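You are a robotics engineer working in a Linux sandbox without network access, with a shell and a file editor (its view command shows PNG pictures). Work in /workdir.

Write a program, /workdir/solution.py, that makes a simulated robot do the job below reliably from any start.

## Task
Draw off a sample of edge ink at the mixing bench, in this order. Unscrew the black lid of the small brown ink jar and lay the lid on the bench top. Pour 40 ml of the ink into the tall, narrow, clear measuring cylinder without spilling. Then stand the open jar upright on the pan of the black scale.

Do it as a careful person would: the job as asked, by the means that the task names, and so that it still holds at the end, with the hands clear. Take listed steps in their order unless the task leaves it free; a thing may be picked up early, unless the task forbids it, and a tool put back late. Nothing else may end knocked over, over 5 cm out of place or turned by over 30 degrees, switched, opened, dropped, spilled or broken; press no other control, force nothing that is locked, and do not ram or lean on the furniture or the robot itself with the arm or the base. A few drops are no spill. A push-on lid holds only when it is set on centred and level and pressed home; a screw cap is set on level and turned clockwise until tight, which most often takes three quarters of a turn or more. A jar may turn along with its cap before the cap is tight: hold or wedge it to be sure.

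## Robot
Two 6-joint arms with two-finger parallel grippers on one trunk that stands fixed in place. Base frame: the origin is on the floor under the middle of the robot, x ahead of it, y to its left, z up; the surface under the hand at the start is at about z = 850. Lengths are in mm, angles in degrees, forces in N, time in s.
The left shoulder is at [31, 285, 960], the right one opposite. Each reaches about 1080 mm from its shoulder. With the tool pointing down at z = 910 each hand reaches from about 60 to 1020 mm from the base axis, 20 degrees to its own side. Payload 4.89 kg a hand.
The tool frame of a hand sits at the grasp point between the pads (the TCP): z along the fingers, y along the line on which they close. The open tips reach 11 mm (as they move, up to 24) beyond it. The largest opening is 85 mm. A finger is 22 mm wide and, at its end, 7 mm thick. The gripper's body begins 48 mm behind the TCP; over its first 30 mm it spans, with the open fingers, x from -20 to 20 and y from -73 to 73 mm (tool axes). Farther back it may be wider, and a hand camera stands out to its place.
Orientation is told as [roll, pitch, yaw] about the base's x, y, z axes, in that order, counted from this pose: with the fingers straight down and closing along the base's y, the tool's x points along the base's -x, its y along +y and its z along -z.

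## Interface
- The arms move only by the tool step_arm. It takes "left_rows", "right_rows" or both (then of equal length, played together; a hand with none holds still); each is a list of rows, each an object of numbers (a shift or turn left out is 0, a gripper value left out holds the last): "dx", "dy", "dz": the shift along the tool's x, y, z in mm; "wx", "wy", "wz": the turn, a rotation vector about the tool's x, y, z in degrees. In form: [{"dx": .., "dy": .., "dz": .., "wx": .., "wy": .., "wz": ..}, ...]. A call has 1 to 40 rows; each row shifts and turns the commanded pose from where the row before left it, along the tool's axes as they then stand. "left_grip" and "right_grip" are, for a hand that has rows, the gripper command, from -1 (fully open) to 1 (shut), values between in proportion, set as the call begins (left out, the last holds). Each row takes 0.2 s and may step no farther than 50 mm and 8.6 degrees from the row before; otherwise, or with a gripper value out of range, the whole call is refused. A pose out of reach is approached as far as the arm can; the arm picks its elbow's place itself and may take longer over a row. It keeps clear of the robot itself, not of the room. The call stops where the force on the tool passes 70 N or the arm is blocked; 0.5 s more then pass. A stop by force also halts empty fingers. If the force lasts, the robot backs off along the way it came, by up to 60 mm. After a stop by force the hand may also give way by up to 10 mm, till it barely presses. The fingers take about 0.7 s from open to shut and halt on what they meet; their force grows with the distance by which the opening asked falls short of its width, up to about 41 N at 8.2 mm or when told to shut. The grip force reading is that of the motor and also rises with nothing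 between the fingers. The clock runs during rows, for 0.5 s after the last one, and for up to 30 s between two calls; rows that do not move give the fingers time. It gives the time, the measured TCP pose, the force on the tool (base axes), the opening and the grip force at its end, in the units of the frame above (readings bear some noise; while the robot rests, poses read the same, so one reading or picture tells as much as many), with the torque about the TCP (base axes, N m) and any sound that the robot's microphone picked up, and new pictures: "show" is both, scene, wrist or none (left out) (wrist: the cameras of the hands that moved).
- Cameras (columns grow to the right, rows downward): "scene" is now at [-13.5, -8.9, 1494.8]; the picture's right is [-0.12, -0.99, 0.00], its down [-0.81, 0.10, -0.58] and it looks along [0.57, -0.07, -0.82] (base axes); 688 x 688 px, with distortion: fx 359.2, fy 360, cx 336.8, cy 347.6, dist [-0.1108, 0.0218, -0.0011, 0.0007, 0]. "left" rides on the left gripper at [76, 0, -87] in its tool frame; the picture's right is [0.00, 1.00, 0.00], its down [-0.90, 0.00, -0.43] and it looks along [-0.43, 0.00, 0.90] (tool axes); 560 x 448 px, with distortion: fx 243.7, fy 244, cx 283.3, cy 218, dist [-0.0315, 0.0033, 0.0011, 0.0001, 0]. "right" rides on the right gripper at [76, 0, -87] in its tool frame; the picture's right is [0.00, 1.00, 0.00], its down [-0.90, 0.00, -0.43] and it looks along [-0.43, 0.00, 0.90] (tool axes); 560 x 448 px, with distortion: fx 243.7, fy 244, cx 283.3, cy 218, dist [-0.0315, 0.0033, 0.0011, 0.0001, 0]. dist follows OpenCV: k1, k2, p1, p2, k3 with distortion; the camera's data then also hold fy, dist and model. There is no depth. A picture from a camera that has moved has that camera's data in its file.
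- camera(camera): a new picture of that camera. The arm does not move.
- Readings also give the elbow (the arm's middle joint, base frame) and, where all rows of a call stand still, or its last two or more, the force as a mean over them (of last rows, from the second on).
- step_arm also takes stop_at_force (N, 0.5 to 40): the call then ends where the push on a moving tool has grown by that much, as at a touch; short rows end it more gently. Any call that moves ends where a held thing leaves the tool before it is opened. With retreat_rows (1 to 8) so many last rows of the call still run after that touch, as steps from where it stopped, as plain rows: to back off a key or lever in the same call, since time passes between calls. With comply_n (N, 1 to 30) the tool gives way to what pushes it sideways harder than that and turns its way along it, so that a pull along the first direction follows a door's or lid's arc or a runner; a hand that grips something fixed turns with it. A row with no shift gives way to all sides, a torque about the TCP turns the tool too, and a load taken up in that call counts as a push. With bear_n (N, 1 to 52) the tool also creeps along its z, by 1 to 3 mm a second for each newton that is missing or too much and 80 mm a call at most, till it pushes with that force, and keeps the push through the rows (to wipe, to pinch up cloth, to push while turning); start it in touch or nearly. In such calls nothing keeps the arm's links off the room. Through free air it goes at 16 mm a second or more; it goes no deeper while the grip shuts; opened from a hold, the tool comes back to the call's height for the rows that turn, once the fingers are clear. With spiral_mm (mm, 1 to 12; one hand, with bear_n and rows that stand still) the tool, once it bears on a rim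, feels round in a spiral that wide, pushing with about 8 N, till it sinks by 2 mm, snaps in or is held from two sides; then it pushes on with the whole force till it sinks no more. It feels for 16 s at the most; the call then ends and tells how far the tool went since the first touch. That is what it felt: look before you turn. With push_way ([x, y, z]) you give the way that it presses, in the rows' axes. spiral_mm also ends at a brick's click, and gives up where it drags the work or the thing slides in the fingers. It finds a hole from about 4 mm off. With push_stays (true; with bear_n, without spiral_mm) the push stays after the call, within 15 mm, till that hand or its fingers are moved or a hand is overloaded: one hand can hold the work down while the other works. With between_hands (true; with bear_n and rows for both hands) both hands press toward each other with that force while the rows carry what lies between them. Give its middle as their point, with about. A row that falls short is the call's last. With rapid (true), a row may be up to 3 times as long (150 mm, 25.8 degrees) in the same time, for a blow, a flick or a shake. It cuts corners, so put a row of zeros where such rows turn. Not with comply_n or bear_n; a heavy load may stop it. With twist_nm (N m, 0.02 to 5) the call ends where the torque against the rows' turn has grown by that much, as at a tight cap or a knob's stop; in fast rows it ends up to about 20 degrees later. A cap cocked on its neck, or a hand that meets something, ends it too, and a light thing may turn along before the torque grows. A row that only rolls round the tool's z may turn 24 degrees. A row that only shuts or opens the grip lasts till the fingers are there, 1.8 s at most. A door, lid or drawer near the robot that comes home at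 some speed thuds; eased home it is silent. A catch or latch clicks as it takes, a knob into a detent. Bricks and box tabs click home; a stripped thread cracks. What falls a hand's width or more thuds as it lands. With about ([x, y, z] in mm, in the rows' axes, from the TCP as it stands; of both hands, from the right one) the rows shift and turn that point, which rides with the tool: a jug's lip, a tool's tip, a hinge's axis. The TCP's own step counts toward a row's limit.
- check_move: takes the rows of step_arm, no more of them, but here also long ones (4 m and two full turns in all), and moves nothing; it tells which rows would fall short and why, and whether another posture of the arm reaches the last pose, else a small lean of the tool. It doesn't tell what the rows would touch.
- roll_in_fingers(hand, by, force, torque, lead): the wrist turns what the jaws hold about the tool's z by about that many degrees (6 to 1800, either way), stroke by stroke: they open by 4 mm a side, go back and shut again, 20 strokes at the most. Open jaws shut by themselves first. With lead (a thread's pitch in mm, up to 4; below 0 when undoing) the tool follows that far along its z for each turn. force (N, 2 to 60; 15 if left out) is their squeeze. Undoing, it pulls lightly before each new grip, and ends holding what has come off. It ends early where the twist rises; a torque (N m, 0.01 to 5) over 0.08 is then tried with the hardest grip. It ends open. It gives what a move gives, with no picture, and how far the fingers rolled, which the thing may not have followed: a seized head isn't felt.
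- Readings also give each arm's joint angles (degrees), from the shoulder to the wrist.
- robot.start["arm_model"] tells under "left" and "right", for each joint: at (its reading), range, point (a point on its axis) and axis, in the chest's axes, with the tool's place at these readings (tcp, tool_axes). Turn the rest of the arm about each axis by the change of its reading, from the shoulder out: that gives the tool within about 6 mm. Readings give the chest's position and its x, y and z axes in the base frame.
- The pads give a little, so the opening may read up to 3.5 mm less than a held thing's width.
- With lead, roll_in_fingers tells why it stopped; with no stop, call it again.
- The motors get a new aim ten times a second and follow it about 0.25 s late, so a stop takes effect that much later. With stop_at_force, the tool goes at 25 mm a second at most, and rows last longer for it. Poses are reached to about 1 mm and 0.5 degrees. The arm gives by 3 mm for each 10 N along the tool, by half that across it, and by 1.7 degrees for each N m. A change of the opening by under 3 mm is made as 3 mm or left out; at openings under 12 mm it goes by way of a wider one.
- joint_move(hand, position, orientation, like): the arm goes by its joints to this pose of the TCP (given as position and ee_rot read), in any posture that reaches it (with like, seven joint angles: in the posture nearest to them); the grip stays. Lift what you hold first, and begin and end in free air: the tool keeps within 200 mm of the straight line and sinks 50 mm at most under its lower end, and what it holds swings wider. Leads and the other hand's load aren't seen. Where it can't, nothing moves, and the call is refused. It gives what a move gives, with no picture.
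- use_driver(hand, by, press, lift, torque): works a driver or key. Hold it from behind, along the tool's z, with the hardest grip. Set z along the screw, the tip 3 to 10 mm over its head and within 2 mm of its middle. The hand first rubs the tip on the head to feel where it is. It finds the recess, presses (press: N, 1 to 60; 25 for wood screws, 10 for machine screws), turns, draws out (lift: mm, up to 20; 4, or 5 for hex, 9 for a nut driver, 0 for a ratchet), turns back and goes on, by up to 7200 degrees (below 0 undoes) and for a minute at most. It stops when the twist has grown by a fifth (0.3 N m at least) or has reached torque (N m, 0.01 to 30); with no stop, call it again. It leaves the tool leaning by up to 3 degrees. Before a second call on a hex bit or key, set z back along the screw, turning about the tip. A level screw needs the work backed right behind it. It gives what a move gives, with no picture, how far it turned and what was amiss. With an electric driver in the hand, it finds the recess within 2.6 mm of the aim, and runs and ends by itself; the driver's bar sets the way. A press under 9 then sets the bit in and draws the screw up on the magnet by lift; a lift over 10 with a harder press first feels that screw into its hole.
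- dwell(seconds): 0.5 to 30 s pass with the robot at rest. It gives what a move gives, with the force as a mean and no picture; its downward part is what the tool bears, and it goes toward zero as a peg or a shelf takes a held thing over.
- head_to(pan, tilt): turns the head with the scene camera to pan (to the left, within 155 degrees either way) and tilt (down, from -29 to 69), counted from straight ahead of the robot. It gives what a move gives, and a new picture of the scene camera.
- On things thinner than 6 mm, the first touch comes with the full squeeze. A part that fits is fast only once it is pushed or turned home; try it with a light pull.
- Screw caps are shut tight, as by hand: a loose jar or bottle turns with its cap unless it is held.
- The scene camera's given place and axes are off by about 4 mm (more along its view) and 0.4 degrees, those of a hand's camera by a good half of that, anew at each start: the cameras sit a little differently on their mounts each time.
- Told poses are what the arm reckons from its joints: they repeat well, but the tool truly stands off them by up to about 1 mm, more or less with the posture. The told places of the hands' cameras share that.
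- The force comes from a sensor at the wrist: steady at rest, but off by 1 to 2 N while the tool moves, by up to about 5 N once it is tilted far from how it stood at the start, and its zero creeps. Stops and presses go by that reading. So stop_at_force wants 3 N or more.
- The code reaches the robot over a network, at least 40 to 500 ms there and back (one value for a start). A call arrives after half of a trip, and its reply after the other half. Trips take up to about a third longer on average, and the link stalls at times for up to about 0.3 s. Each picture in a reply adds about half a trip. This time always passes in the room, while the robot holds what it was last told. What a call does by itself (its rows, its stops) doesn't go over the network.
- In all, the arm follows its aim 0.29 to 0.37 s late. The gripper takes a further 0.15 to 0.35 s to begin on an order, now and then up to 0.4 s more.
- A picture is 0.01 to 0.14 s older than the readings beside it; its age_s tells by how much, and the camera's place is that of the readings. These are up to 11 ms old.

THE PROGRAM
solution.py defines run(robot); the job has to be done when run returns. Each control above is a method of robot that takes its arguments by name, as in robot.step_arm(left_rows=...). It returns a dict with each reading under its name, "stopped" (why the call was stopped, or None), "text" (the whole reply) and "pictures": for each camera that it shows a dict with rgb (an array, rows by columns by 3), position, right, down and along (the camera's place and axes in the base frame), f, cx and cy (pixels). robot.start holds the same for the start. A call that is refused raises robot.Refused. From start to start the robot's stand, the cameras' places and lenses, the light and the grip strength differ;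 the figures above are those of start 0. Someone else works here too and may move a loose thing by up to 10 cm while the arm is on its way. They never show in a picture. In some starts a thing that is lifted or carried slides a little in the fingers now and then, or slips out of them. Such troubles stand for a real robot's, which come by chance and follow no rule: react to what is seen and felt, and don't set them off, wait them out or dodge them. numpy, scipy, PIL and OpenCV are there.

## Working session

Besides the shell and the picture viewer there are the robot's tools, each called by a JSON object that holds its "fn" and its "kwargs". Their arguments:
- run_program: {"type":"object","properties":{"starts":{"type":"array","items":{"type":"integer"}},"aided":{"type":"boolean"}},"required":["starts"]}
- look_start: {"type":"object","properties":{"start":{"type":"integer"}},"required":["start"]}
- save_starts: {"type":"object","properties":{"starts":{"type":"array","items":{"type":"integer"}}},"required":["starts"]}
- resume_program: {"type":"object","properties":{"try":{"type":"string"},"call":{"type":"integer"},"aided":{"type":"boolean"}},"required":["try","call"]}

Start 0 reads:
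time_s: 0.0
left_position: [314.0, 227.9, 1352.1]
left_ee_rot: [0.0, 0.0, 0.0]
left_wrist_force: [0.0, 0.0, 0.0]
left_ft_torque: [0.0, 0.0, 0.0]
left_width: 85.1
left_grip_force: 0.0
left_joint angles: [12.2, -17.7, 0.0, 71.9, 54.2, 90.0, 12.2]
left_elbow: [-67.8, 440.1, 1365.1]
right_position: [375.6, -96.8, 1337.4]
right_ee_rot: [0.0, 0.0, 0.0]
right_wrist_force: [0.0, 0.0, 0.0]
right_ft_torque: [0.0, 0.0, 0.0]
right_width: 85.1
right_grip_force: 0.2
right_joint angles: [28.4, -1.2, 0.0, 61.5, 60.3, 90.0, 28.4]
right_elbow: [49.2, -418.2, 1385.0]
chest position: [0.0, -0.0, 959.9]
chest axes: [[1.0, 0.0, 0.0], [0.0, 1.0, 0.0], [0.0, 0.0, 1.0]]
head pan, tilt: [-7.0, 54.8]
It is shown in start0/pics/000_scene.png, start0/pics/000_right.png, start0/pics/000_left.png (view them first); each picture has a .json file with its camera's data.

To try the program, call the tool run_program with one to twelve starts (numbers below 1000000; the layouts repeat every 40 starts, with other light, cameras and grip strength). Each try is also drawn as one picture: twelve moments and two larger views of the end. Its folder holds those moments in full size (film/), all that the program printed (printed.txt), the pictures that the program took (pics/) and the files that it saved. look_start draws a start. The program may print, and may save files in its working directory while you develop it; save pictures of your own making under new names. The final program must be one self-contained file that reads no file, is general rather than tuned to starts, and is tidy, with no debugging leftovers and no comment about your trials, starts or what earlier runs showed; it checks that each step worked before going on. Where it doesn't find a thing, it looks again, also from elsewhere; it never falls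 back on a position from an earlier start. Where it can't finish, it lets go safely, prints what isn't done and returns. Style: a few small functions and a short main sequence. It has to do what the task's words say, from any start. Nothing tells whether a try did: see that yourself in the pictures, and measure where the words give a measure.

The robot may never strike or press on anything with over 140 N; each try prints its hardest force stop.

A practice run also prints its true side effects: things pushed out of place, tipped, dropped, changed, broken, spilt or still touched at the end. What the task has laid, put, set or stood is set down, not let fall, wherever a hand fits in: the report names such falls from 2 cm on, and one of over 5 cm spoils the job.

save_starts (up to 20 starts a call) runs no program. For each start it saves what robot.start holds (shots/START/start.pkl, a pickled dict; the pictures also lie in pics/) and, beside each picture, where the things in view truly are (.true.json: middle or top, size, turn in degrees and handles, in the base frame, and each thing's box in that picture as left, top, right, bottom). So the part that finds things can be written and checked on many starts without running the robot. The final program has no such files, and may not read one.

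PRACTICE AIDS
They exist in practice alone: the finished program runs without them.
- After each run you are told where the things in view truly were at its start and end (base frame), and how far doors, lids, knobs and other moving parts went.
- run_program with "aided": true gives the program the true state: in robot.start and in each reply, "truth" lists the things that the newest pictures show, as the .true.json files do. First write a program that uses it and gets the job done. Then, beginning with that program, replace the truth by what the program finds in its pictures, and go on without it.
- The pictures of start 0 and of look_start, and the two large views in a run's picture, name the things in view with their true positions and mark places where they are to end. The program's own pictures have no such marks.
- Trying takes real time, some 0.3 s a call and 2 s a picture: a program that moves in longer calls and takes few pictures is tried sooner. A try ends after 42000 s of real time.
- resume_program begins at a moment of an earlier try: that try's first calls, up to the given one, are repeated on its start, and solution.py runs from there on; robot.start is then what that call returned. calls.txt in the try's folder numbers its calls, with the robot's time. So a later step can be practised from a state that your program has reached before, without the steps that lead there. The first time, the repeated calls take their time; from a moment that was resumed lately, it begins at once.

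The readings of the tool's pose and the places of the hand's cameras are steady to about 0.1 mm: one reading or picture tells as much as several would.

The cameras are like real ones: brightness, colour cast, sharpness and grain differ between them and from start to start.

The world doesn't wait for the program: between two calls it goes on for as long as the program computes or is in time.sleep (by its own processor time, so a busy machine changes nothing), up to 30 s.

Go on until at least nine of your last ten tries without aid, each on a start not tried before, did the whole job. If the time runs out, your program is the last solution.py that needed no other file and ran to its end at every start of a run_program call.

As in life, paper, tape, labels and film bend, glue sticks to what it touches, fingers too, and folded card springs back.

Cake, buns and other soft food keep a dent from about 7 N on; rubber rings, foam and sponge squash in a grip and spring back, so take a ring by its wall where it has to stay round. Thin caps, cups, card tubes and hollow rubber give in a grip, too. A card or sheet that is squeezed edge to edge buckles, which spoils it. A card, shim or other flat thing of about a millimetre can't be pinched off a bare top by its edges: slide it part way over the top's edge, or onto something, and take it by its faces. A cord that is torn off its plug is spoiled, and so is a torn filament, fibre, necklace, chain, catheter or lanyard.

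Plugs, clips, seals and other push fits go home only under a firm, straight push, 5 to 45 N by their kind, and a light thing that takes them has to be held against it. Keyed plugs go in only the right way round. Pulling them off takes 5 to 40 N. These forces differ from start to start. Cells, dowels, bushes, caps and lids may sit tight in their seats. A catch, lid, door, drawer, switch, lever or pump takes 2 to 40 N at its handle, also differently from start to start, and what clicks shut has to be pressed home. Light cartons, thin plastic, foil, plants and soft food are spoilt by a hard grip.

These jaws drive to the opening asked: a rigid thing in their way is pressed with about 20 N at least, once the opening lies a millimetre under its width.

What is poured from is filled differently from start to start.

```bash
cd /workdir && ls -laR . | head -50 && cat start0/pics/*.json; nproc; free -g; python3 -c "import cv2, scipy, numpy, sys; print(cv2.__version__, scipy.__version__, numpy.__version__, sys.version)"; pip list 2>/dev/null
```

```text
.:
total 16
drwxr-xr-x  4 agent agent 4096 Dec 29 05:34 .
drwxr-xr-x 22 root  root  4096 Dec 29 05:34 ..
drwxr-xr-x  2 agent agent 4096 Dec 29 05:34 pics
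drwxr-xr-x  3 agent agent 4096 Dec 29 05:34 start0

./pics:
total 8
drwxr-xr-x 2 agent agent 4096 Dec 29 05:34 .
drwxr-xr-x 4 agent agent 4096 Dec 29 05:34 ..

./start0:
total 12
drwxr-xr-x 3 agent agent 4096 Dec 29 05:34 .
drwxr-xr-x 4 agent agent 4096 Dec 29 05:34 ..
drwxr-xr-x 2 agent agent 4096 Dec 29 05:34 pics

./start0/pics:
total 1236
drwxr-xr-x 2 agent agent   4096 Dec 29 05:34 .
drwxr-xr-x 3 agent agent   4096 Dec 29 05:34 ..
-rw-r--r-- 1 agent agent    271 Jan  1  1970 000_left.json
-rw-r--r-- 1 agent agent 291699 Jan  1  1970 000_left.png
-rw-r--r-- 1 agent agent    270 Jan  1  1970 000_right.json
-rw-r--r-- 1 agent agent 352129 Jan  1  1970 000_right.png
-rw-r--r-- 1 agent agent    275 Jan  1  1970 000_scene.json
-rw-r--r-- 1 agent agent 595180 Jan  1  1970 000_scene.png
{"position": [238.1, 228.5, 1438.6], "right": [0.0013, 1.0, 0.0012], "down": [0.9021, -0.0017, 0.4315], "along": [0.4315, 0.0004, -0.9021], "f": 243.7, "cx": 283.3, "cy": 218.0, "fy": 244.0, "dist": [-0.0315, 0.0033, 0.0011, 0.0001, 0], "model": "radial", "age_s": 0.018}{"position": [300.1, -97.8, 1424.0], "right": [0.0016, 1.0, 0.002], "down": [0.9023, -0.0023, 0.4311], "along": [0.4311, 0.0011, -0.9023], "f": 243.7, "cx": 283.3, "cy": 218.0, "fy": 244.0, "dist": [-0.0315, 0.0033, 0.0011, 0.0001, 0], "model": "radial", "age_s": 0.045}{"position": [-13.5, -8.9, 1494.8], "right": [-0.1225, -0.9925, 0.0], "down": [-0.8109, 0.1001, -0.5765], "along": [0.5722, -0.0706, -0.8171], "f": 359.2, "cx": 336.8, "cy": 347.6, "fy": 360.0, "dist": [-0.1108, 0.0218, -0.0011, 0.0007, 0], "model": "radial", "age_s": 0.046}2
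               total        used        free      shared  buff/cache   available
Mem:               3           0           3           0           0           3
Swap:              0           0           0
4.12.0 1.16.1 2.3.5 3.13.15 (main, Aug  5 2026, 12:25:43) [GCC 15.3.0]
```

View /workdir/start0/pics/000_scene.png

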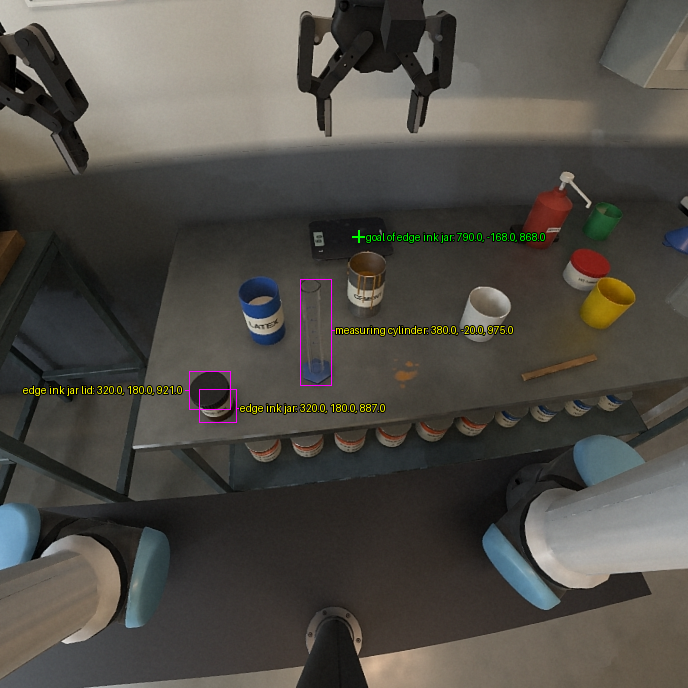

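View /workdir/start0/pics/000_right.png

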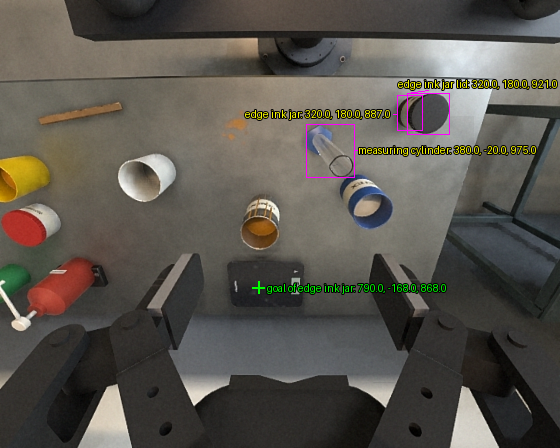

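View /workdir/start0/pics/000_left.png

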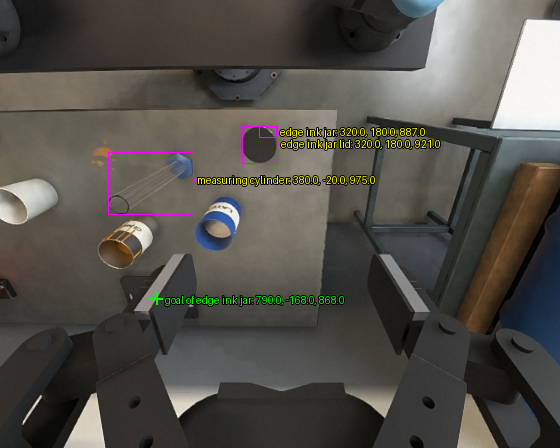

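{"fn": "save_starts", "kwargs": {"starts": [0,1,2,3,4,5,6,7,8,9,10,11,12,13,14,15,16,17,18,19]}}

```text
shots/0: start.pkl, pics/000_scene.true.json, pics/000_right.true.json, pics/000_left.true.json
shots/1: start.pkl, pics/000_scene.true.json, pics/000_right.true.json, pics/000_left.true.json
shots/2: start.pkl, pics/000_scene.true.json, pics/000_right.true.json, pics/000_left.true.json
shots/3: start.pkl, pics/000_scene.true.json, pics/000_right.true.json, pics/000_left.true.json
shots/4: start.pkl, pics/000_scene.true.json, pics/000_right.true.json, pics/000_left.true.json
shots/5: start.pkl, pics/000_scene.true.json, pics/000_right.true.json, pics/000_left.true.json
shots/6: start.pkl, pics/000_scene.true.json, pics/000_right.true.json, pics/000_left.true.json
shots/7: start.pkl, pics/000_scene.true.json, pics/000_right.true.json, pics/000_left.true.json
shots/8: start.pkl, pics/000_scene.true.json, pics/000_right.true.json, pics/000_left.true.json
shots/9: start.pkl, pics/000_scene.true.json, pics/000_right.true.json, pics/000_left.true.json
shots/10: start.pkl, pics/000_scene.true.json, pics/000_right.true.json, pics/000_left.true.json
shots/11: start.pkl, pics/000_scene.true.json, pics/000_right.true.json, pics/000_left.true.json
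shots/12: start.pkl, pics/000_scene.true.json, pics/000_right.true.json, pics/000_left.true.json
shots/13: start.pkl, pics/000_scene.true.json, pics/000_right.true.json, pics/000_left.true.json
shots/14: start.pkl, pics/000_scene.true.json, pics/000_right.true.json, pics/000_left.true.json
shots/15: start.pkl, pics/000_scene.true.json, pics/000_right.true.json, pics/000_left.true.json
shots/16: start.pkl, pics/000_scene.true.json, pics/000_right.true.json, pics/000_left.true.json
shots/17: start.pkl, pics/000_scene.true.json, pics/000_right.true.json, pics/000_left.true.json
shots/18: start.pkl, pics/000_scene.true.json, pics/000_right.true.json, pics/000_left.true.json
shots/19: start.pkl, pics/000_scene.true.json, pics/000_right.true.json, pics/000_left.true.json
```

```bash
cd /workdir && ls -R shots/0; cat shots/0/pics/000_scene.true.json; echo; python3 -c "
import pickle
s=pickle.load(open('shots/0/start.pkl','rb'))
for k,v in s.items():
    if k=='pictures':
        for c,p in v.items(): print(c,{a:(b if a!='rgb' else b.shape) for a,b in p.items()})
    else: print(k,':',v)
"
```

```text
shots/0:
pics
start.pkl

shots/0/pics:
000_left.json
000_left.png
000_left.true.json
000_right.json
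000_right.png
000_right.true.json
000_scene.json
000_scene.png
000_scene.true.json
{"time_s": 0.0, "things": [{"name": "edge ink jar", "centre": [320.0, 180.0, 887.0], "size": [64.0, 64.0, 75.0], "yaw": -90.0, "tilt": 0, "foot_top_z": [850.0, 925.0], "box": [199, 389, 236, 422]}, {"name": "measuring cylinder", "centre": [380.0, -20.0, 975.0], "size": [66.0, 57.0, 250.0], "yaw": 90.0, "tilt": 0, "foot_top_z": [850.0, 1100.0], "box": [300, 279, 331, 385]}, {"name": "mixing scale pan", "top": [790.0, -168.0, 868.0], "size": [146.0, 140.0], "yaw": 180.0}, {"name": "edge ink jar lid", "centre": [320.0, 180.0, 921.0], "size": [72.0, 71.0, 14.0], "yaw": -90.0, "tilt": 0, "foot_top_z": [914.0, 928.0], "box": [189, 371, 230, 409]}]}
stopped : None
text : time_s: 0.0
left_position: [314.0, 227.9, 1352.1]
left_ee_rot: [0.0, 0.0, 0.0]
left_wrist_force: [0.0, 0.0, 0.0]
left_ft_torque: [0.0, 0.0, 0.0]
left_width: 85.1
left_grip_force: 0.0
left_joint angles: [12.2, -17.7, 0.0, 71.9, 54.2, 90.0, 12.2]
left_elbow: [-67.8, 440.1, 1365.1]
right_position: [375.6, -96.8, 1337.4]
right_ee_rot: [0.0, 0.0, 0.0]
right_wrist_force: [0.0, 0.0, 0.0]
right_ft_torque: [0.0, 0.0, 0.0]
right_width: 85.1
right_grip_force: 0.2
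right_joint angles: [28.4, -1.2, 0.0, 61.5, 60.3, 90.0, 28.4]
right_elbow: [49.2, -418.2, 1385.0]
chest position: [0.0, -0.0, 959.9]
chest axes: [[1.0, 0.0, 0.0], [0.0, 1.0, 0.0], [0.0, 0.0, 1.0]]
head pan, tilt: [-7.0, 54.8]
time_s : 0.0
left_position : [314.0, 227.9, 1352.1]
left_ee_rot : [0.0, 0.0, 0.0]
left_wrist_force : [0.0, 0.0, 0.0]
left_ft_torque : [0.0, 0.0, 0.0]
left_width : 85.1
left_grip_force : 0.0
left_joint angles : [12.2, -17.7, 0.0, 71.9, 54.2, 90.0, 12.2]
left_elbow : [-67.8, 440.1, 1365.1]
right_position : [375.6, -96.8, 1337.4]
right_ee_rot : [0.0, 0.0, 0.0]
right_wrist_force : [0.0, 0.0, 0.0]
right_ft_torque : [0.0, 0.0, 0.0]
right_width : 85.1
right_grip_force : 0.2
right_joint angles : [28.4, -1.2, 0.0, 61.5, 60.3, 90.0, 28.4]
right_elbow : [49.2, -418.2, 1385.0]
chest position : [0.0, -0.0, 959.9]
chest axes : [[1.0, 0.0, 0.0], [0.0, 1.0, 0.0], [0.0, 0.0, 1.0]]
head pan, tilt : [-7.0, 54.8]
scene {'position': array([ -13.5,   -8.9, 1494.8]), 'right': array([-0.1225, -0.9925,  0.    ]), 'down': array([-0.8109,  0.1001, -0.5765]), 'along': array([ 0.5722, -0.0706, -0.8171]), 'f': 359.2, 'cx': 336.8, 'cy': 347.6, 'fy': 360.0, 'dist': array([-0.1108,  0.0218, -0.0011,  0.0007,  0.    ]), 'model': 'radial', 'age_s': 0.046, 'rgb': (688, 688, 3)}
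right {'position': array([ 300.1,  -97.8, 1424. ]), 'right': array([0.0016, 1.    , 0.002 ]), 'down': array([ 0.9023, -0.0023,  0.4311]), 'along': array([ 0.4311,  0.0011, -0.9023]), 'f': 243.7, 'cx': 283.3, 'cy': 218.0, 'fy': 244.0, 'dist': array([-0.0315,  0.0033,  0.0011,  0.0001,  0.    ]), 'model': 'radial', 'age_s': 0.045, 'rgb': (448, 560, 3)}
left {'position': array([ 238.1,  228.5, 1438.6]), 'right': array([0.0013, 1.    , 0.0012]), 'down': array([ 0.9021, -0.0017,  0.4315]), 'along': array([ 4.315e-01,  4.000e-04, -9.021e-01]), 'f': 243.7, 'cx': 283.3, 'cy': 218.0, 'fy': 244.0, 'dist': array([-0.0315,  0.0033,  0.0011,  0.0001,  0.    ]), 'model': 'radial', 'age_s': 0.018, 'rgb': (448, 560, 3)}
arm_model : {'left': {'at': [12.22, -17.68, 0.0, 71.88, 54.22, 89.99, 12.23], 'range': [[-170.0, 170.0], [-95.0, 112.0], [0.0, 0.0], [2.0, 164.0], [-66.0, 273.0], [-170.0, 170.0], [-175.0, 175.0]], 'point': [[60.0, 420.0, 0.0], [30.8, 285.1, 0.0], [30.8, 285.1, 0.0], [-67.6, 440.5, 404.9], [243.1, 373.2, 634.2], [216.3, 249.1, 634.2], [314.0, 227.9, 534.2]], 'axis': [[0.0, 0.0, -1.0], [0.2116, 0.9774, 0.0], [0.0, 0.0, 0.0], [0.2116, 0.9774, 0.0], [-0.2116, -0.9774, 0.0], [0.9774, -0.2116, 0.0003], [-0.0002, 0.0001, 1.0]], 'slides': [False, False, False, False, False, False, False], 'tcp': [314.0, 227.9, 392.2], 'tool_axes': [[-1.0, -0.0003, -0.0002], [-0.0003, 1.0, -0.0001], [0.0002, -0.0001, -1.0]]}, 'right': {'at': [28.41, -1.22, 0.0, 61.47, 60.27, 89.97, 28.4], 'range': [[-170.0, 170.0], [-95.0, 112.0], [0.0, 0.0], [2.0, 164.0], [-66.0, 273.0], [-170.0, 170.0], [-175.0, 175.0]], 'point': [[60.0, -420.0, 0.0], [-5.7, -298.6, 0.0], [-5.7, -298.6, 0.0], [48.7, -418.1, 424.9], [348.1, -256.2, 619.4], [287.6, -144.5, 619.4], [375.6, -96.9, 519.4]], 'axis': [[0.0, 0.0, 1.0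], [-0.4758, 0.8795, 0.0], [0.0, 0.0, 0.0], [-0.4758, 0.8795, 0.0], [0.4758, -0.8795, 0.0], [-0.8795, -0.4758, -0.0003], [0.0, 0.0006, -1.0]], 'slides': [False, False, False, False, False, False, False], 'tcp': [375.6, -96.8, 377.4], 'tool_axes': [[-1.0, -0.0002, 0.0], [-0.0002, 1.0, 0.0006], [0.0, 0.0006, -1.0]]}}
```

```bash
cd /workdir && python3 -c "
import json
for i in range(20):
    t=json.load(open(f'shots/{i}/pics/000_scene.true.json'))
    print(i, json.dumps(t))
"
```

```text
0 {"time_s": 0.0, "things": [{"name": "edge ink jar", "centre": [320.0, 180.0, 887.0], "size": [64.0, 64.0, 75.0], "yaw": -90.0, "tilt": 0, "foot_top_z": [850.0, 925.0], "box": [199, 389, 236, 422]}, {"name": "measuring cylinder", "centre": [380.0, -20.0, 975.0], "size": [66.0, 57.0, 250.0], "yaw": 90.0, "tilt": 0, "foot_top_z": [850.0, 1100.0], "box": [300, 279, 331, 385]}, {"name": "mixing scale pan", "top": [790.0, -168.0, 868.0], "size": [146.0, 140.0], "yaw": 180.0}, {"name": "edge ink jar lid", "centre": [320.0, 180.0, 921.0], "size": [72.0, 71.0, 14.0], "yaw": -90.0, "tilt": 0, "foot_top_z": [914.0, 928.0], "box": [189, 371, 230, 409]}]}
1 {"time_s": 0.0, "things": [{"name": "edge ink jar", "centre": [270.0, 230.0, 887.0], "size": [64.0, 64.0, 75.0], "yaw": -90.0, "tilt": 0, "foot_top_z": [850.0, 925.0], "box": [221, 359, 254, 386]}, {"name": "measuring cylinder", "centre": [330.0, 30.0, 975.0], "size": [66.0, 57.0, 250.0], "yaw": 90.0, "tilt": 0, "foot_top_z": [850.0, 1100.0], "box": [317, 270, 343, 365]}, {"name": "mixing scale pan", "top": [740.0, -118.0, 868.0], "size": [146.0, 140.0], "yaw": 180.0}, {"name": "cement can", "centre": [500.0, -100.0, 915.0], "size": [80.0, 80.0, 130.0], "yaw": -90.0, "tilt": 0, "foot_top_z": [850.0, 980.0], "box": [367, 245, 408, 308]}, {"name":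 "edge ink jar lid", "centre": [270.0, 230.0, 921.0], "size": [72.0, 71.0, 14.0], "yaw": -90.0, "tilt": 0, "foot_top_z": [914.0, 928.0], "box": [211, 341, 248, 375]}]}
2 {"time_s": 0.0, "things": [{"name": "edge ink jar", "centre": [270.0, 180.0, 887.0], "size": [64.0, 64.0, 75.0], "yaw": -90.0, "tilt": 0, "foot_top_z": [850.0, 925.0], "box": [214, 451, 254, 487]}, {"name": "measuring cylinder", "centre": [330.0, -20.0, 975.0], "size": [66.0, 57.0, 250.0], "yaw": 90.0, "tilt": 0, "foot_top_z": [850.0, 1100.0], "box": [334, 340, 368, 455]}, {"name": "mixing scale pan", "top": [740.0, -168.0, 868.0], "size": [146.0, 140.0], "yaw": 180.0}, {"name": "edge ink jar lid", "centre": [270.0, 180.0, 921.0], "size": [72.0, 71.0, 14.0], "yaw": -90.0, "tilt": 0, "foot_top_z": [914.0, 928.0], "box": [202, 428, 250, 473]}, {"name": "cement can", "centre": [500.0, -150.0, 915.0], "size": [80.0, 80.0, 130.0], "yaw": -90.0, "tilt": 0, "foot_top_z": [850.0, 980.0], "box": [391, 305, 442, 380]}, {"name": "latex beaker", "centre": [450.0, 80.0, 915.0], "size": [80.0, 80.0, 130.0], "yaw": -90.0, "tilt": 0, "foot_top_z": [850.0, 980.0], "box": [271, 325, 319, 400]}]}
3 {"time_s": 0.0, "things": [{"name": "edge ink jar", "centre": [320.0, 180.0, 887.0], "size": [64.0, 64.0, 75.0], "yaw": -90.0, "tilt": 0, "foot_top_z": [850.0, 925.0], "box": [271, 422, 303, 448]}, {"name": "measuring cylinder", "centre": [380.0, -20.0, 975.0], "size": [66.0, 57.0, 250.0], "yaw": 90.0, "tilt": 0, "foot_top_z": [850.0, 1100.0], "box": [370, 339, 410, 437]}, {"name": "mixing scale pan", "top": [790.0, -168.0, 868.0], "size": [146.0, 140.0], "yaw": 180.0}, {"name": "edge ink jar lid", "centre": [320.0, 180.0, 921.0], "size": [72.0, 71.0, 14.0], "yaw": -90.0, "tilt": 0, "foot_top_z": [914.0, 928.0], "box": [265, 400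, 303, 435]}, {"name": "cement can", "centre": [550.0, -150.0, 915.0], "size": [80.0, 80.0, 130.0], "yaw": -90.0, "tilt": 0, "foot_top_z": [850.0, 980.0], "box": [426, 321, 473, 385]}]}
4 {"time_s": 0.0, "things": [{"name": "edge ink jar", "centre": [270.0, 230.0, 887.0], "size": [64.0, 64.0, 75.0], "yaw": -90.0, "tilt": 0, "foot_top_z": [850.0, 925.0], "box": [222, 406, 255, 436]}, {"name": "measuring cylinder", "centre": [330.0, 30.0, 975.0], "size": [66.0, 57.0, 250.0], "yaw": 90.0, "tilt": 0, "foot_top_z": [850.0, 1100.0], "box": [323, 322, 349, 417]}, {"name": "mixing scale pan", "top": [740.0, -118.0, 868.0], "size": [146.0, 140.0], "yaw": 180.0}, {"name": "edge ink jar lid", "centre": [270.0, 230.0, 921.0], "size": [72.0, 71.0, 14.0], "yaw": -90.0, "tilt": 0, "foot_top_z": [914.0, 928.0], "box": [212, 388, 251, 425]}, {"name": "cement can", "centre": [500.0, -100.0, 915.0], "size": [80.0, 80.0, 130.0], "yaw": -90.0, "tilt": 0, "foot_top_z": [850.0, 980.0], "box": [378, 296, 420, 359]}, {"name": "latex beaker", "centre": [450.0, 130.0, 915.0], "size": [80.0, 80.0, 130.0], "yaw": -90.0, "tilt": 0, "foot_top_z": [850.0, 980.0], "box": [274, 307, 315, 371]}]}
5 {"time_s": 0.0, "things": [{"name": "edge ink jar", "centre": [270.0, 180.0, 887.0], "size": [64.0, 64.0, 75.0], "yaw": -90.0, "tilt": 0, "foot_top_z": [850.0, 925.0], "box": [236, 428, 274, 459]}, {"name": "measuring cylinder", "centre": [330.0, -20.0, 975.0], "size": [66.0, 57.0, 250.0], "yaw": 90.0, "tilt": 0, "foot_top_z": [850.0, 1100.0], "box": [351, 332, 391, 440]}, {"name": "mixing scale pan", "top": [740.0, -168.0, 868.0], "size": [146.0, 140.0], "yaw": 180.0}, {"name": "edge ink jar lid", "centre": [270.0, 180.0, 921.0], "size": [72.0, 71.0, 14.0], "yaw": -90.0, "tilt": 0, "foot_top_z": [914.0, 928.0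], "box": [228, 405, 271, 446]}, {"name": "cement can", "centre": [500.0, -150.0, 915.0], "size": [80.0, 80.0, 130.0], "yaw": -90.0, "tilt": 0, "foot_top_z": [850.0, 980.0], "box": [412, 302, 465, 374]}, {"name": "latex beaker", "centre": [450.0, 80.0, 915.0], "size": [80.0, 80.0, 130.0], "yaw": -90.0, "tilt": 0, "foot_top_z": [850.0, 980.0], "box": [299, 312, 342, 384]}]}
6 {"time_s": 0.0, "things": [{"name": "edge ink jar", "centre": [320.0, 180.0, 887.0], "size": [64.0, 64.0, 75.0], "yaw": -90.0, "tilt": 0, "foot_top_z": [850.0, 925.0], "box": [262, 442, 297, 469]}, {"name": "measuring cylinder", "centre": [380.0, -20.0, 975.0], "size": [66.0, 57.0, 250.0], "yaw": 90.0, "tilt": 0, "foot_top_z": [850.0, 1100.0], "box": [368, 352, 409, 456]}, {"name": "mixing scale pan", "top": [790.0, -168.0, 868.0], "size": [146.0, 140.0], "yaw": 180.0}, {"name": "edge ink jar lid", "centre": [320.0, 180.0, 921.0], "size": [72.0, 71.0, 14.0], "yaw": -90.0, "tilt": 0, "foot_top_z": [914.0, 928.0], "box": [257, 418, 296, 455]}, {"name": "cement can", "centre": [550.0, -150.0, 915.0], "size": [80.0, 80.0, 130.0], "yaw": -90.0, "tilt": 0, "foot_top_z": [850.0, 980.0], "box": [426, 333, 475, 399]}]}
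7 {"time_s": 0.0, "things": [{"name": "edge ink jar", "centre": [270.0, 230.0, 887.0], "size": [64.0, 64.0, 75.0], "yaw": -90.0, "tilt": 0, "foot_top_z": [850.0, 925.0], "box": [225, 400, 257, 428]}, {"name": "measuring cylinder", "centre": [330.0, 30.0, 975.0], "size": [66.0, 57.0, 250.0], "yaw": 90.0, "tilt": 0, "foot_top_z": [850.0, 1100.0], "box": [320, 316, 345, 408]}, {"name": "mixing scale pan", "top": [740.0, -118.0, 868.0], "size": [146.0, 140.0], "yaw": 180.0}, {"name": "edge ink jar lid", "centre": [270.0, 230.0, 921.0], "size": [72.0, 71.0, 14.0], "yaw": -90.0, "tilt": 0, "foot_top_z": [914.0, 928.0], "box": [215, 383, 252, 417]}]}
8 {"time_s": 0.0, "things": [{"name": "edge ink jar", "centre": [270.0, 180.0, 887.0], "size": [64.0, 64.0, 75.0], "yaw": -90.0, "tilt": 0, "foot_top_z": [850.0, 925.0], "box": [274, 458, 308, 484]}, {"name": "measuring cylinder", "centre": [330.0, -20.0, 975.0], "size": [66.0, 57.0, 250.0], "yaw": 90.0, "tilt": 0, "foot_top_z": [850.0, 1100.0], "box": [378, 381, 425, 478]}, {"name": "mixing scale pan", "top": [740.0, -168.0, 868.0], "size": [146.0, 140.0], "yaw": 180.0}, {"name": "edge ink jar lid", "centre": [270.0, 180.0, 921.0], "size": [72.0, 71.0, 14.0], "yaw": -90.0, "tilt": 0, "foot_top_z": [914.0, 928.0], "box": [268, 434, 308, 473]}, {"name": "cement can", "centre": [500.0, -150.0, 915.0], "size": [80.0, 80.0, 130.0], "yaw": -90.0, "tilt": 0, "foot_top_z": [850.0, 980.0], "box": [439, 358, 492, 423]}, {"name": "latex beaker", "centre": [450.0, 80.0, 915.0], "size": [80.0, 80.0, 130.0], "yaw": -90.0, "tilt": 0, "foot_top_z": [850.0, 980.0], "box": [340, 357, 379, 423]}]}
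9 {"time_s": 0.0, "things": [{"name": "edge ink jar", "centre": [320.0, 180.0, 887.0], "size": [64.0, 64.0, 75.0], "yaw": -90.0, "tilt": 0, "foot_top_z": [850.0, 925.0], "box": [196, 449, 237, 485]}, {"name": "measuring cylinder", "centre": [380.0, -20.0, 975.0], "size": [66.0, 57.0, 250.0], "yaw": 90.0, "tilt": 0, "foot_top_z": [850.0, 1100.0], "box": [314, 332, 346, 447]}, {"name": "mixing scale pan", "top": [790.0, -168.0, 868.0], "size": [146.0, 140.0], "yaw": -180.0}, {"name": "edge ink jar lid", "centre": [320.0, 180.0, 921.0], "size": [72.0, 71.0, 14.0], "yaw": -90.0, "tilt": 0, "foot_top_z": [914.0, 928.0], "box": [186, 427, 232, 471]}, {"name": "latex beaker", "centre": [500.0, 80.0, 915.0], "size": [80.0, 80.0, 130.0], "yaw": -90.0, "tilt": 0, "foot_top_z": [850.0, 980.0], "box": [248, 325, 297, 399]}]}
10 {"time_s": 0.0, "things": [{"name": "edge ink jar", "centre": [270.0, 230.0, 887.0], "size": [64.0, 64.0, 75.0], "yaw": -90.0, "tilt": 0, "foot_top_z": [850.0, 925.0], "box": [217, 356, 248, 383]}, {"name": "measuring cylinder", "centre": [330.0, 30.0, 975.0], "size": [66.0, 57.0, 250.0], "yaw": 90.0, "tilt": 0, "foot_top_z": [850.0, 1100.0], "box": [308, 267, 336, 360]}, {"name": "mixing scale pan", "top": [740.0, -118.0, 868.0], "size": [146.0, 140.0], "yaw": 180.0}, {"name": "edge ink jar lid", "centre": [270.0, 230.0, 921.0], "size": [72.0, 71.0, 14.0], "yaw": -90.0, "tilt": 0, "foot_top_z": [914.0, 928.0], "box": [206, 339, 243, 373]}, {"name": "cement can", "centre": [500.0, -100.0, 915.0], "size": [80.0, 80.0, 130.0], "yaw": -90.0, "tilt": 0, "foot_top_z": [850.0, 980.0], "box": [359, 239, 399, 302]}, {"name": "latex beaker", "centre": [450.0, 130.0, 915.0], "size": [80.0, 80.0, 130.0], "yaw": -90.0, "tilt": 0, "foot_top_z": [850.0, 980.0], "box": [257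, 256, 301, 318]}]}
11 {"time_s": 0.0, "things": [{"name": "edge ink jar", "centre": [270.0, 180.0, 887.0], "size": [64.0, 64.0, 75.0], "yaw": -90.0, "tilt": 0, "foot_top_z": [850.0, 925.0], "box": [219, 361, 251, 390]}, {"name": "measuring cylinder", "centre": [330.0, -20.0, 975.0], "size": [66.0, 57.0, 250.0], "yaw": 90.0, "tilt": 0, "foot_top_z": [850.0, 1100.0], "box": [313, 260, 340, 357]}, {"name": "mixing scale pan", "top": [740.0, -168.0, 868.0], "size": [146.0, 140.0], "yaw": -180.0}, {"name": "edge ink jar lid", "centre": [270.0, 180.0, 921.0], "size": [72.0, 71.0, 14.0], "yaw": -90.0, "tilt": 0, "foot_top_z": [914.0, 928.0], "box": [208, 344, 245, 380]}, {"name": "latex beaker", "centre": [450.0, 80.0, 915.0], "size": [80.0, 80.0, 130.0], "yaw": -90.0, "tilt": 0, "foot_top_z": [850.0, 980.0], "box": [253, 253, 298, 318]}, {"name": "cement can", "centre": [500.0, -150.0, 915.0], "size": [80.0, 80.0, 130.0], "yaw": -90.0, "tilt": 0, "foot_top_z": [850.0, 980.0], "box": [357, 229, 397, 293]}]}
12 {"time_s": 0.0, "things": [{"name": "edge ink jar", "centre": [320.0, 180.0, 887.0], "size": [64.0, 64.0, 75.0], "yaw": -90.0, "tilt": 0, "foot_top_z": [850.0, 925.0], "box": [258, 385, 295, 414]}, {"name": "measuring cylinder", "centre": [380.0, -20.0, 975.0], "size": [66.0, 57.0, 250.0], "yaw": 90.0, "tilt": 0, "foot_top_z": [850.0, 1100.0], "box": [369, 288, 414, 399]}, {"name": "mixing scale pan", "top": [790.0, -168.0, 868.0], "size": [146.0, 140.0], "yaw": 180.0}, {"name": "edge ink jar lid", "centre": [320.0, 180.0, 921.0], "size": [72.0, 71.0, 14.0], "yaw": -90.0, "tilt": 0, "foot_top_z": [914.0, 928.0], "box": [251, 360, 294, 399]}, {"name": "cement can", "centre": [550.0, -150.0, 915.0], "size": [80.0, 80.0, 130.0], "yaw": -90.0, "tilt": 0, "foot_top_z": [850.0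, 980.0], "box": [430, 270, 485, 342]}]}
13 {"time_s": 0.0, "things": [{"name": "edge ink jar", "centre": [270.0, 230.0, 887.0], "size": [64.0, 64.0, 75.0], "yaw": -90.0, "tilt": 0, "foot_top_z": [850.0, 925.0], "box": [259, 376, 294, 404]}, {"name": "measuring cylinder", "centre": [330.0, 30.0, 975.0], "size": [66.0, 57.0, 250.0], "yaw": 90.0, "tilt": 0, "foot_top_z": [850.0, 1100.0], "box": [368, 298, 416, 404]}, {"name": "mixing scale pan", "top": [740.0, -118.0, 868.0], "size": [146.0, 140.0], "yaw": -180.0}, {"name": "edge ink jar lid", "centre": [270.0, 230.0, 921.0], "size": [72.0, 71.0, 14.0], "yaw": -90.0, "tilt": 0, "foot_top_z": [914.0, 928.0], "box": [252, 352, 293, 390]}, {"name": "cement can", "centre": [500.0, -100.0, 915.0], "size": [80.0, 80.0, 130.0], "yaw": -90.0, "tilt": 0, "foot_top_z": [850.0, 980.0], "box": [441, 281, 500, 353]}, {"name": "latex beaker", "centre": [450.0, 130.0, 915.0], "size": [80.0, 80.0, 130.0], "yaw": -90.0, "tilt": 0, "foot_top_z": [850.0, 980.0], "box": [333, 274, 376, 346]}]}
14 {"time_s": 0.0, "things": [{"name": "edge ink jar", "centre": [270.0, 180.0, 887.0], "size": [64.0, 64.0, 75.0], "yaw": -90.0, "tilt": 0, "foot_top_z": [850.0, 925.0], "box": [230, 423, 261, 451]}, {"name": "measuring cylinder", "centre": [330.0, -20.0, 975.0], "size": [66.0, 57.0, 250.0], "yaw": 90.0, "tilt": 0, "foot_top_z": [850.0, 1100.0], "box": [322, 331, 347, 420]}, {"name": "mixing scale pan", "top": [740.0, -168.0, 868.0], "size": [146.0, 140.0], "yaw": 180.0}, {"name": "edge ink jar lid", "centre": [270.0, 180.0, 921.0], "size": [72.0, 71.0, 14.0], "yaw": -90.0, "tilt": 0, "foot_top_z": [914.0, 928.0], "box": [220, 406, 257, 441]}, {"name": "cement can", "centre": [500.0, -150.0, 915.0], "size": [80.0, 80.0, 130.0], "yaw": -90.0, "tilt": 0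, "foot_top_z": [850.0, 980.0], "box": [363, 301, 400, 359]}]}
15 {"time_s": 0.0, "things": [{"name": "edge ink jar", "centre": [320.0, 180.0, 887.0], "size": [64.0, 64.0, 75.0], "yaw": -90.0, "tilt": 0, "foot_top_z": [850.0, 925.0], "box": [233, 389, 270, 419]}, {"name": "measuring cylinder", "centre": [380.0, -20.0, 975.0], "size": [66.0, 57.0, 250.0], "yaw": 90.0, "tilt": 0, "foot_top_z": [850.0, 1100.0], "box": [341, 288, 375, 396]}, {"name": "mixing scale pan", "top": [790.0, -168.0, 868.0], "size": [146.0, 140.0], "yaw": -180.0}, {"name": "edge ink jar lid", "centre": [320.0, 180.0, 921.0], "size": [72.0, 71.0, 14.0], "yaw": -90.0, "tilt": 0, "foot_top_z": [914.0, 928.0], "box": [226, 367, 267, 405]}, {"name": "cement can", "centre": [550.0, -150.0, 915.0], "size": [80.0, 80.0, 130.0], "yaw": -90.0, "tilt": 0, "foot_top_z": [850.0, 980.0], "box": [395, 267, 443, 335]}]}
16 {"time_s": 0.0, "things": [{"name": "edge ink jar", "centre": [270.0, 230.0, 887.0], "size": [64.0, 64.0, 75.0], "yaw": -90.0, "tilt": 0, "foot_top_z": [850.0, 925.0], "box": [200, 432, 242, 469]}, {"name": "measuring cylinder", "centre": [330.0, 30.0, 975.0], "size": [66.0, 57.0, 250.0], "yaw": 90.0, "tilt": 0, "foot_top_z": [850.0, 1100.0], "box": [327, 329, 362, 449]}, {"name": "mixing scale pan", "top": [740.0, -118.0, 868.0], "size": [146.0, 140.0], "yaw": 180.0}, {"name": "edge ink jar lid", "centre": [270.0, 230.0, 921.0], "size": [72.0, 71.0, 14.0], "yaw": -90.0, "tilt": 0, "foot_top_z": [914.0, 928.0], "box": [189, 408, 237, 455]}]}
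17 {"time_s": 0.0, "things": [{"name": "edge ink jar", "centre": [270.0, 180.0, 887.0], "size": [64.0, 64.0, 75.0], "yaw": -90.0, "tilt": 0, "foot_top_z": [850.0, 925.0], "box": [240, 382, 277, 411]}, {"name": "measuring cylinder", "centre": [330.0, -20.0, 975.0], "size": [66.0, 57.0, 250.0], "yaw": 90.0, "tilt": 0, "foot_top_z": [850.0, 1100.0], "box": [351, 283, 390, 391]}, {"name": "mixing scale pan", "top": [740.0, -168.0, 868.0], "size": [146.0, 140.0], "yaw": 180.0}, {"name": "cement can", "centre": [500.0, -150.0, 915.0], "size": [80.0, 80.0, 130.0], "yaw": -90.0, "tilt": 0, "foot_top_z": [850.0, 980.0], "box": [410, 255, 462, 326]}, {"name": "latex beaker", "centre": [450.0, 80.0, 915.0], "size": [80.0, 80.0, 130.0], "yaw": -90.0, "tilt": 0, "foot_top_z": [850.0, 980.0], "box": [298, 266, 341, 338]}]}
18 {"time_s": 0.0, "things": [{"name": "edge ink jar", "centre": [320.0, 180.0, 887.0], "size": [64.0, 64.0, 75.0], "yaw": -90.0, "tilt": 0, "foot_top_z": [850.0, 925.0], "box": [255, 385, 288, 411]}, {"name": "measuring cylinder", "centre": [380.0, -20.0, 975.0], "size": [66.0, 57.0, 250.0], "yaw": 90.0, "tilt": 0, "foot_top_z": [850.0, 1100.0], "box": [353, 296, 386, 394]}, {"name": "mixing scale pan", "top": [790.0, -168.0, 868.0], "size": [146.0, 140.0], "yaw": 180.0}, {"name": "edge ink jar lid", "centre": [320.0, 180.0, 921.0], "size": [72.0, 71.0, 14.0], "yaw": -90.0, "tilt": 0, "foot_top_z": [914.0, 928.0], "box": [249, 365, 286, 398]}, {"name": "cement can", "centre": [550.0, -150.0, 915.0], "size": [80.0, 80.0, 130.0], "yaw": -90.0, "tilt": 0, "foot_top_z": [850.0, 980.0], "box": [404, 278, 449, 341]}, {"name": "latex beaker", "centre": [500.0, 80.0, 915.0], "size": [80.0, 80.0, 130.0], "yaw": -90.0, "tilt": 0, "foot_top_z": [850.0, 980.0], "box": [308, 287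, 344, 350]}]}
19 {"time_s": 0.0, "things": [{"name": "edge ink jar", "centre": [270.0, 230.0, 887.0], "size": [64.0, 64.0, 75.0], "yaw": -90.0, "tilt": 0, "foot_top_z": [850.0, 925.0], "box": [245, 412, 279, 440]}, {"name": "measuring cylinder", "centre": [330.0, 30.0, 975.0], "size": [66.0, 57.0, 250.0], "yaw": 90.0, "tilt": 0, "foot_top_z": [850.0, 1100.0], "box": [350, 333, 388, 433]}, {"name": "mixing scale pan", "top": [740.0, -118.0, 868.0], "size": [146.0, 140.0], "yaw": 180.0}, {"name": "cement can", "centre": [500.0, -100.0, 915.0], "size": [80.0, 80.0, 130.0], "yaw": -90.0, "tilt": 0, "foot_top_z": [850.0, 980.0], "box": [415, 312, 466, 379]}, {"name": "latex beaker", "centre": [450.0, 130.0, 915.0], "size": [80.0, 80.0, 130.0], "yaw": -90.0, "tilt": 0, "foot_top_z": [850.0, 980.0], "box": [310, 312, 350, 379]}]}
```

```bash
cd /workdir && mkdir -p dev && cat > dev/montage.py <<'E'
import sys, cv2, numpy as np
def montage(files, out, cols=3, scale=1.0, crop=None):
    ims=[]
    for f in files:
        im=cv2.imread(f) if isinstance(f,str) else f
        if crop: im=im[crop[1]:crop[3],crop[0]:crop[2]]
        ims.append(cv2.resize(im,None,fx=scale,fy=scale,interpolation=cv2.INTER_CUBIC if scale>1 else cv2.INTER_AREA))
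    h=max(i.shape[0] for i in ims); w=max(i.shape[1] for i in ims)
    rows=(len(ims)+cols-1)//cols
    M=np.zeros((rows*h,cols*w,3),np.uint8)
    for k,i in enumerate(ims):
        M[k//cols*h:k//cols*h+i.shape[0],k%cols*w:k%cols*w+i.shape[1]]=i
    cv2.imwrite(out,M)
E
python3 -c "
import sys; sys.path.insert(0,'dev')
from montage import *
montage([f'shots/{i}/pics/000_scene.png' for i in range(1,7)],'dev/m.png',3,0.9)
montage([f'shots/{i}/pics/000_scene.png' for i in [0,2,9,16]],'dev/m2.png',2,2.5,(160,200,500,500))
"
```

```text
(no output)
```

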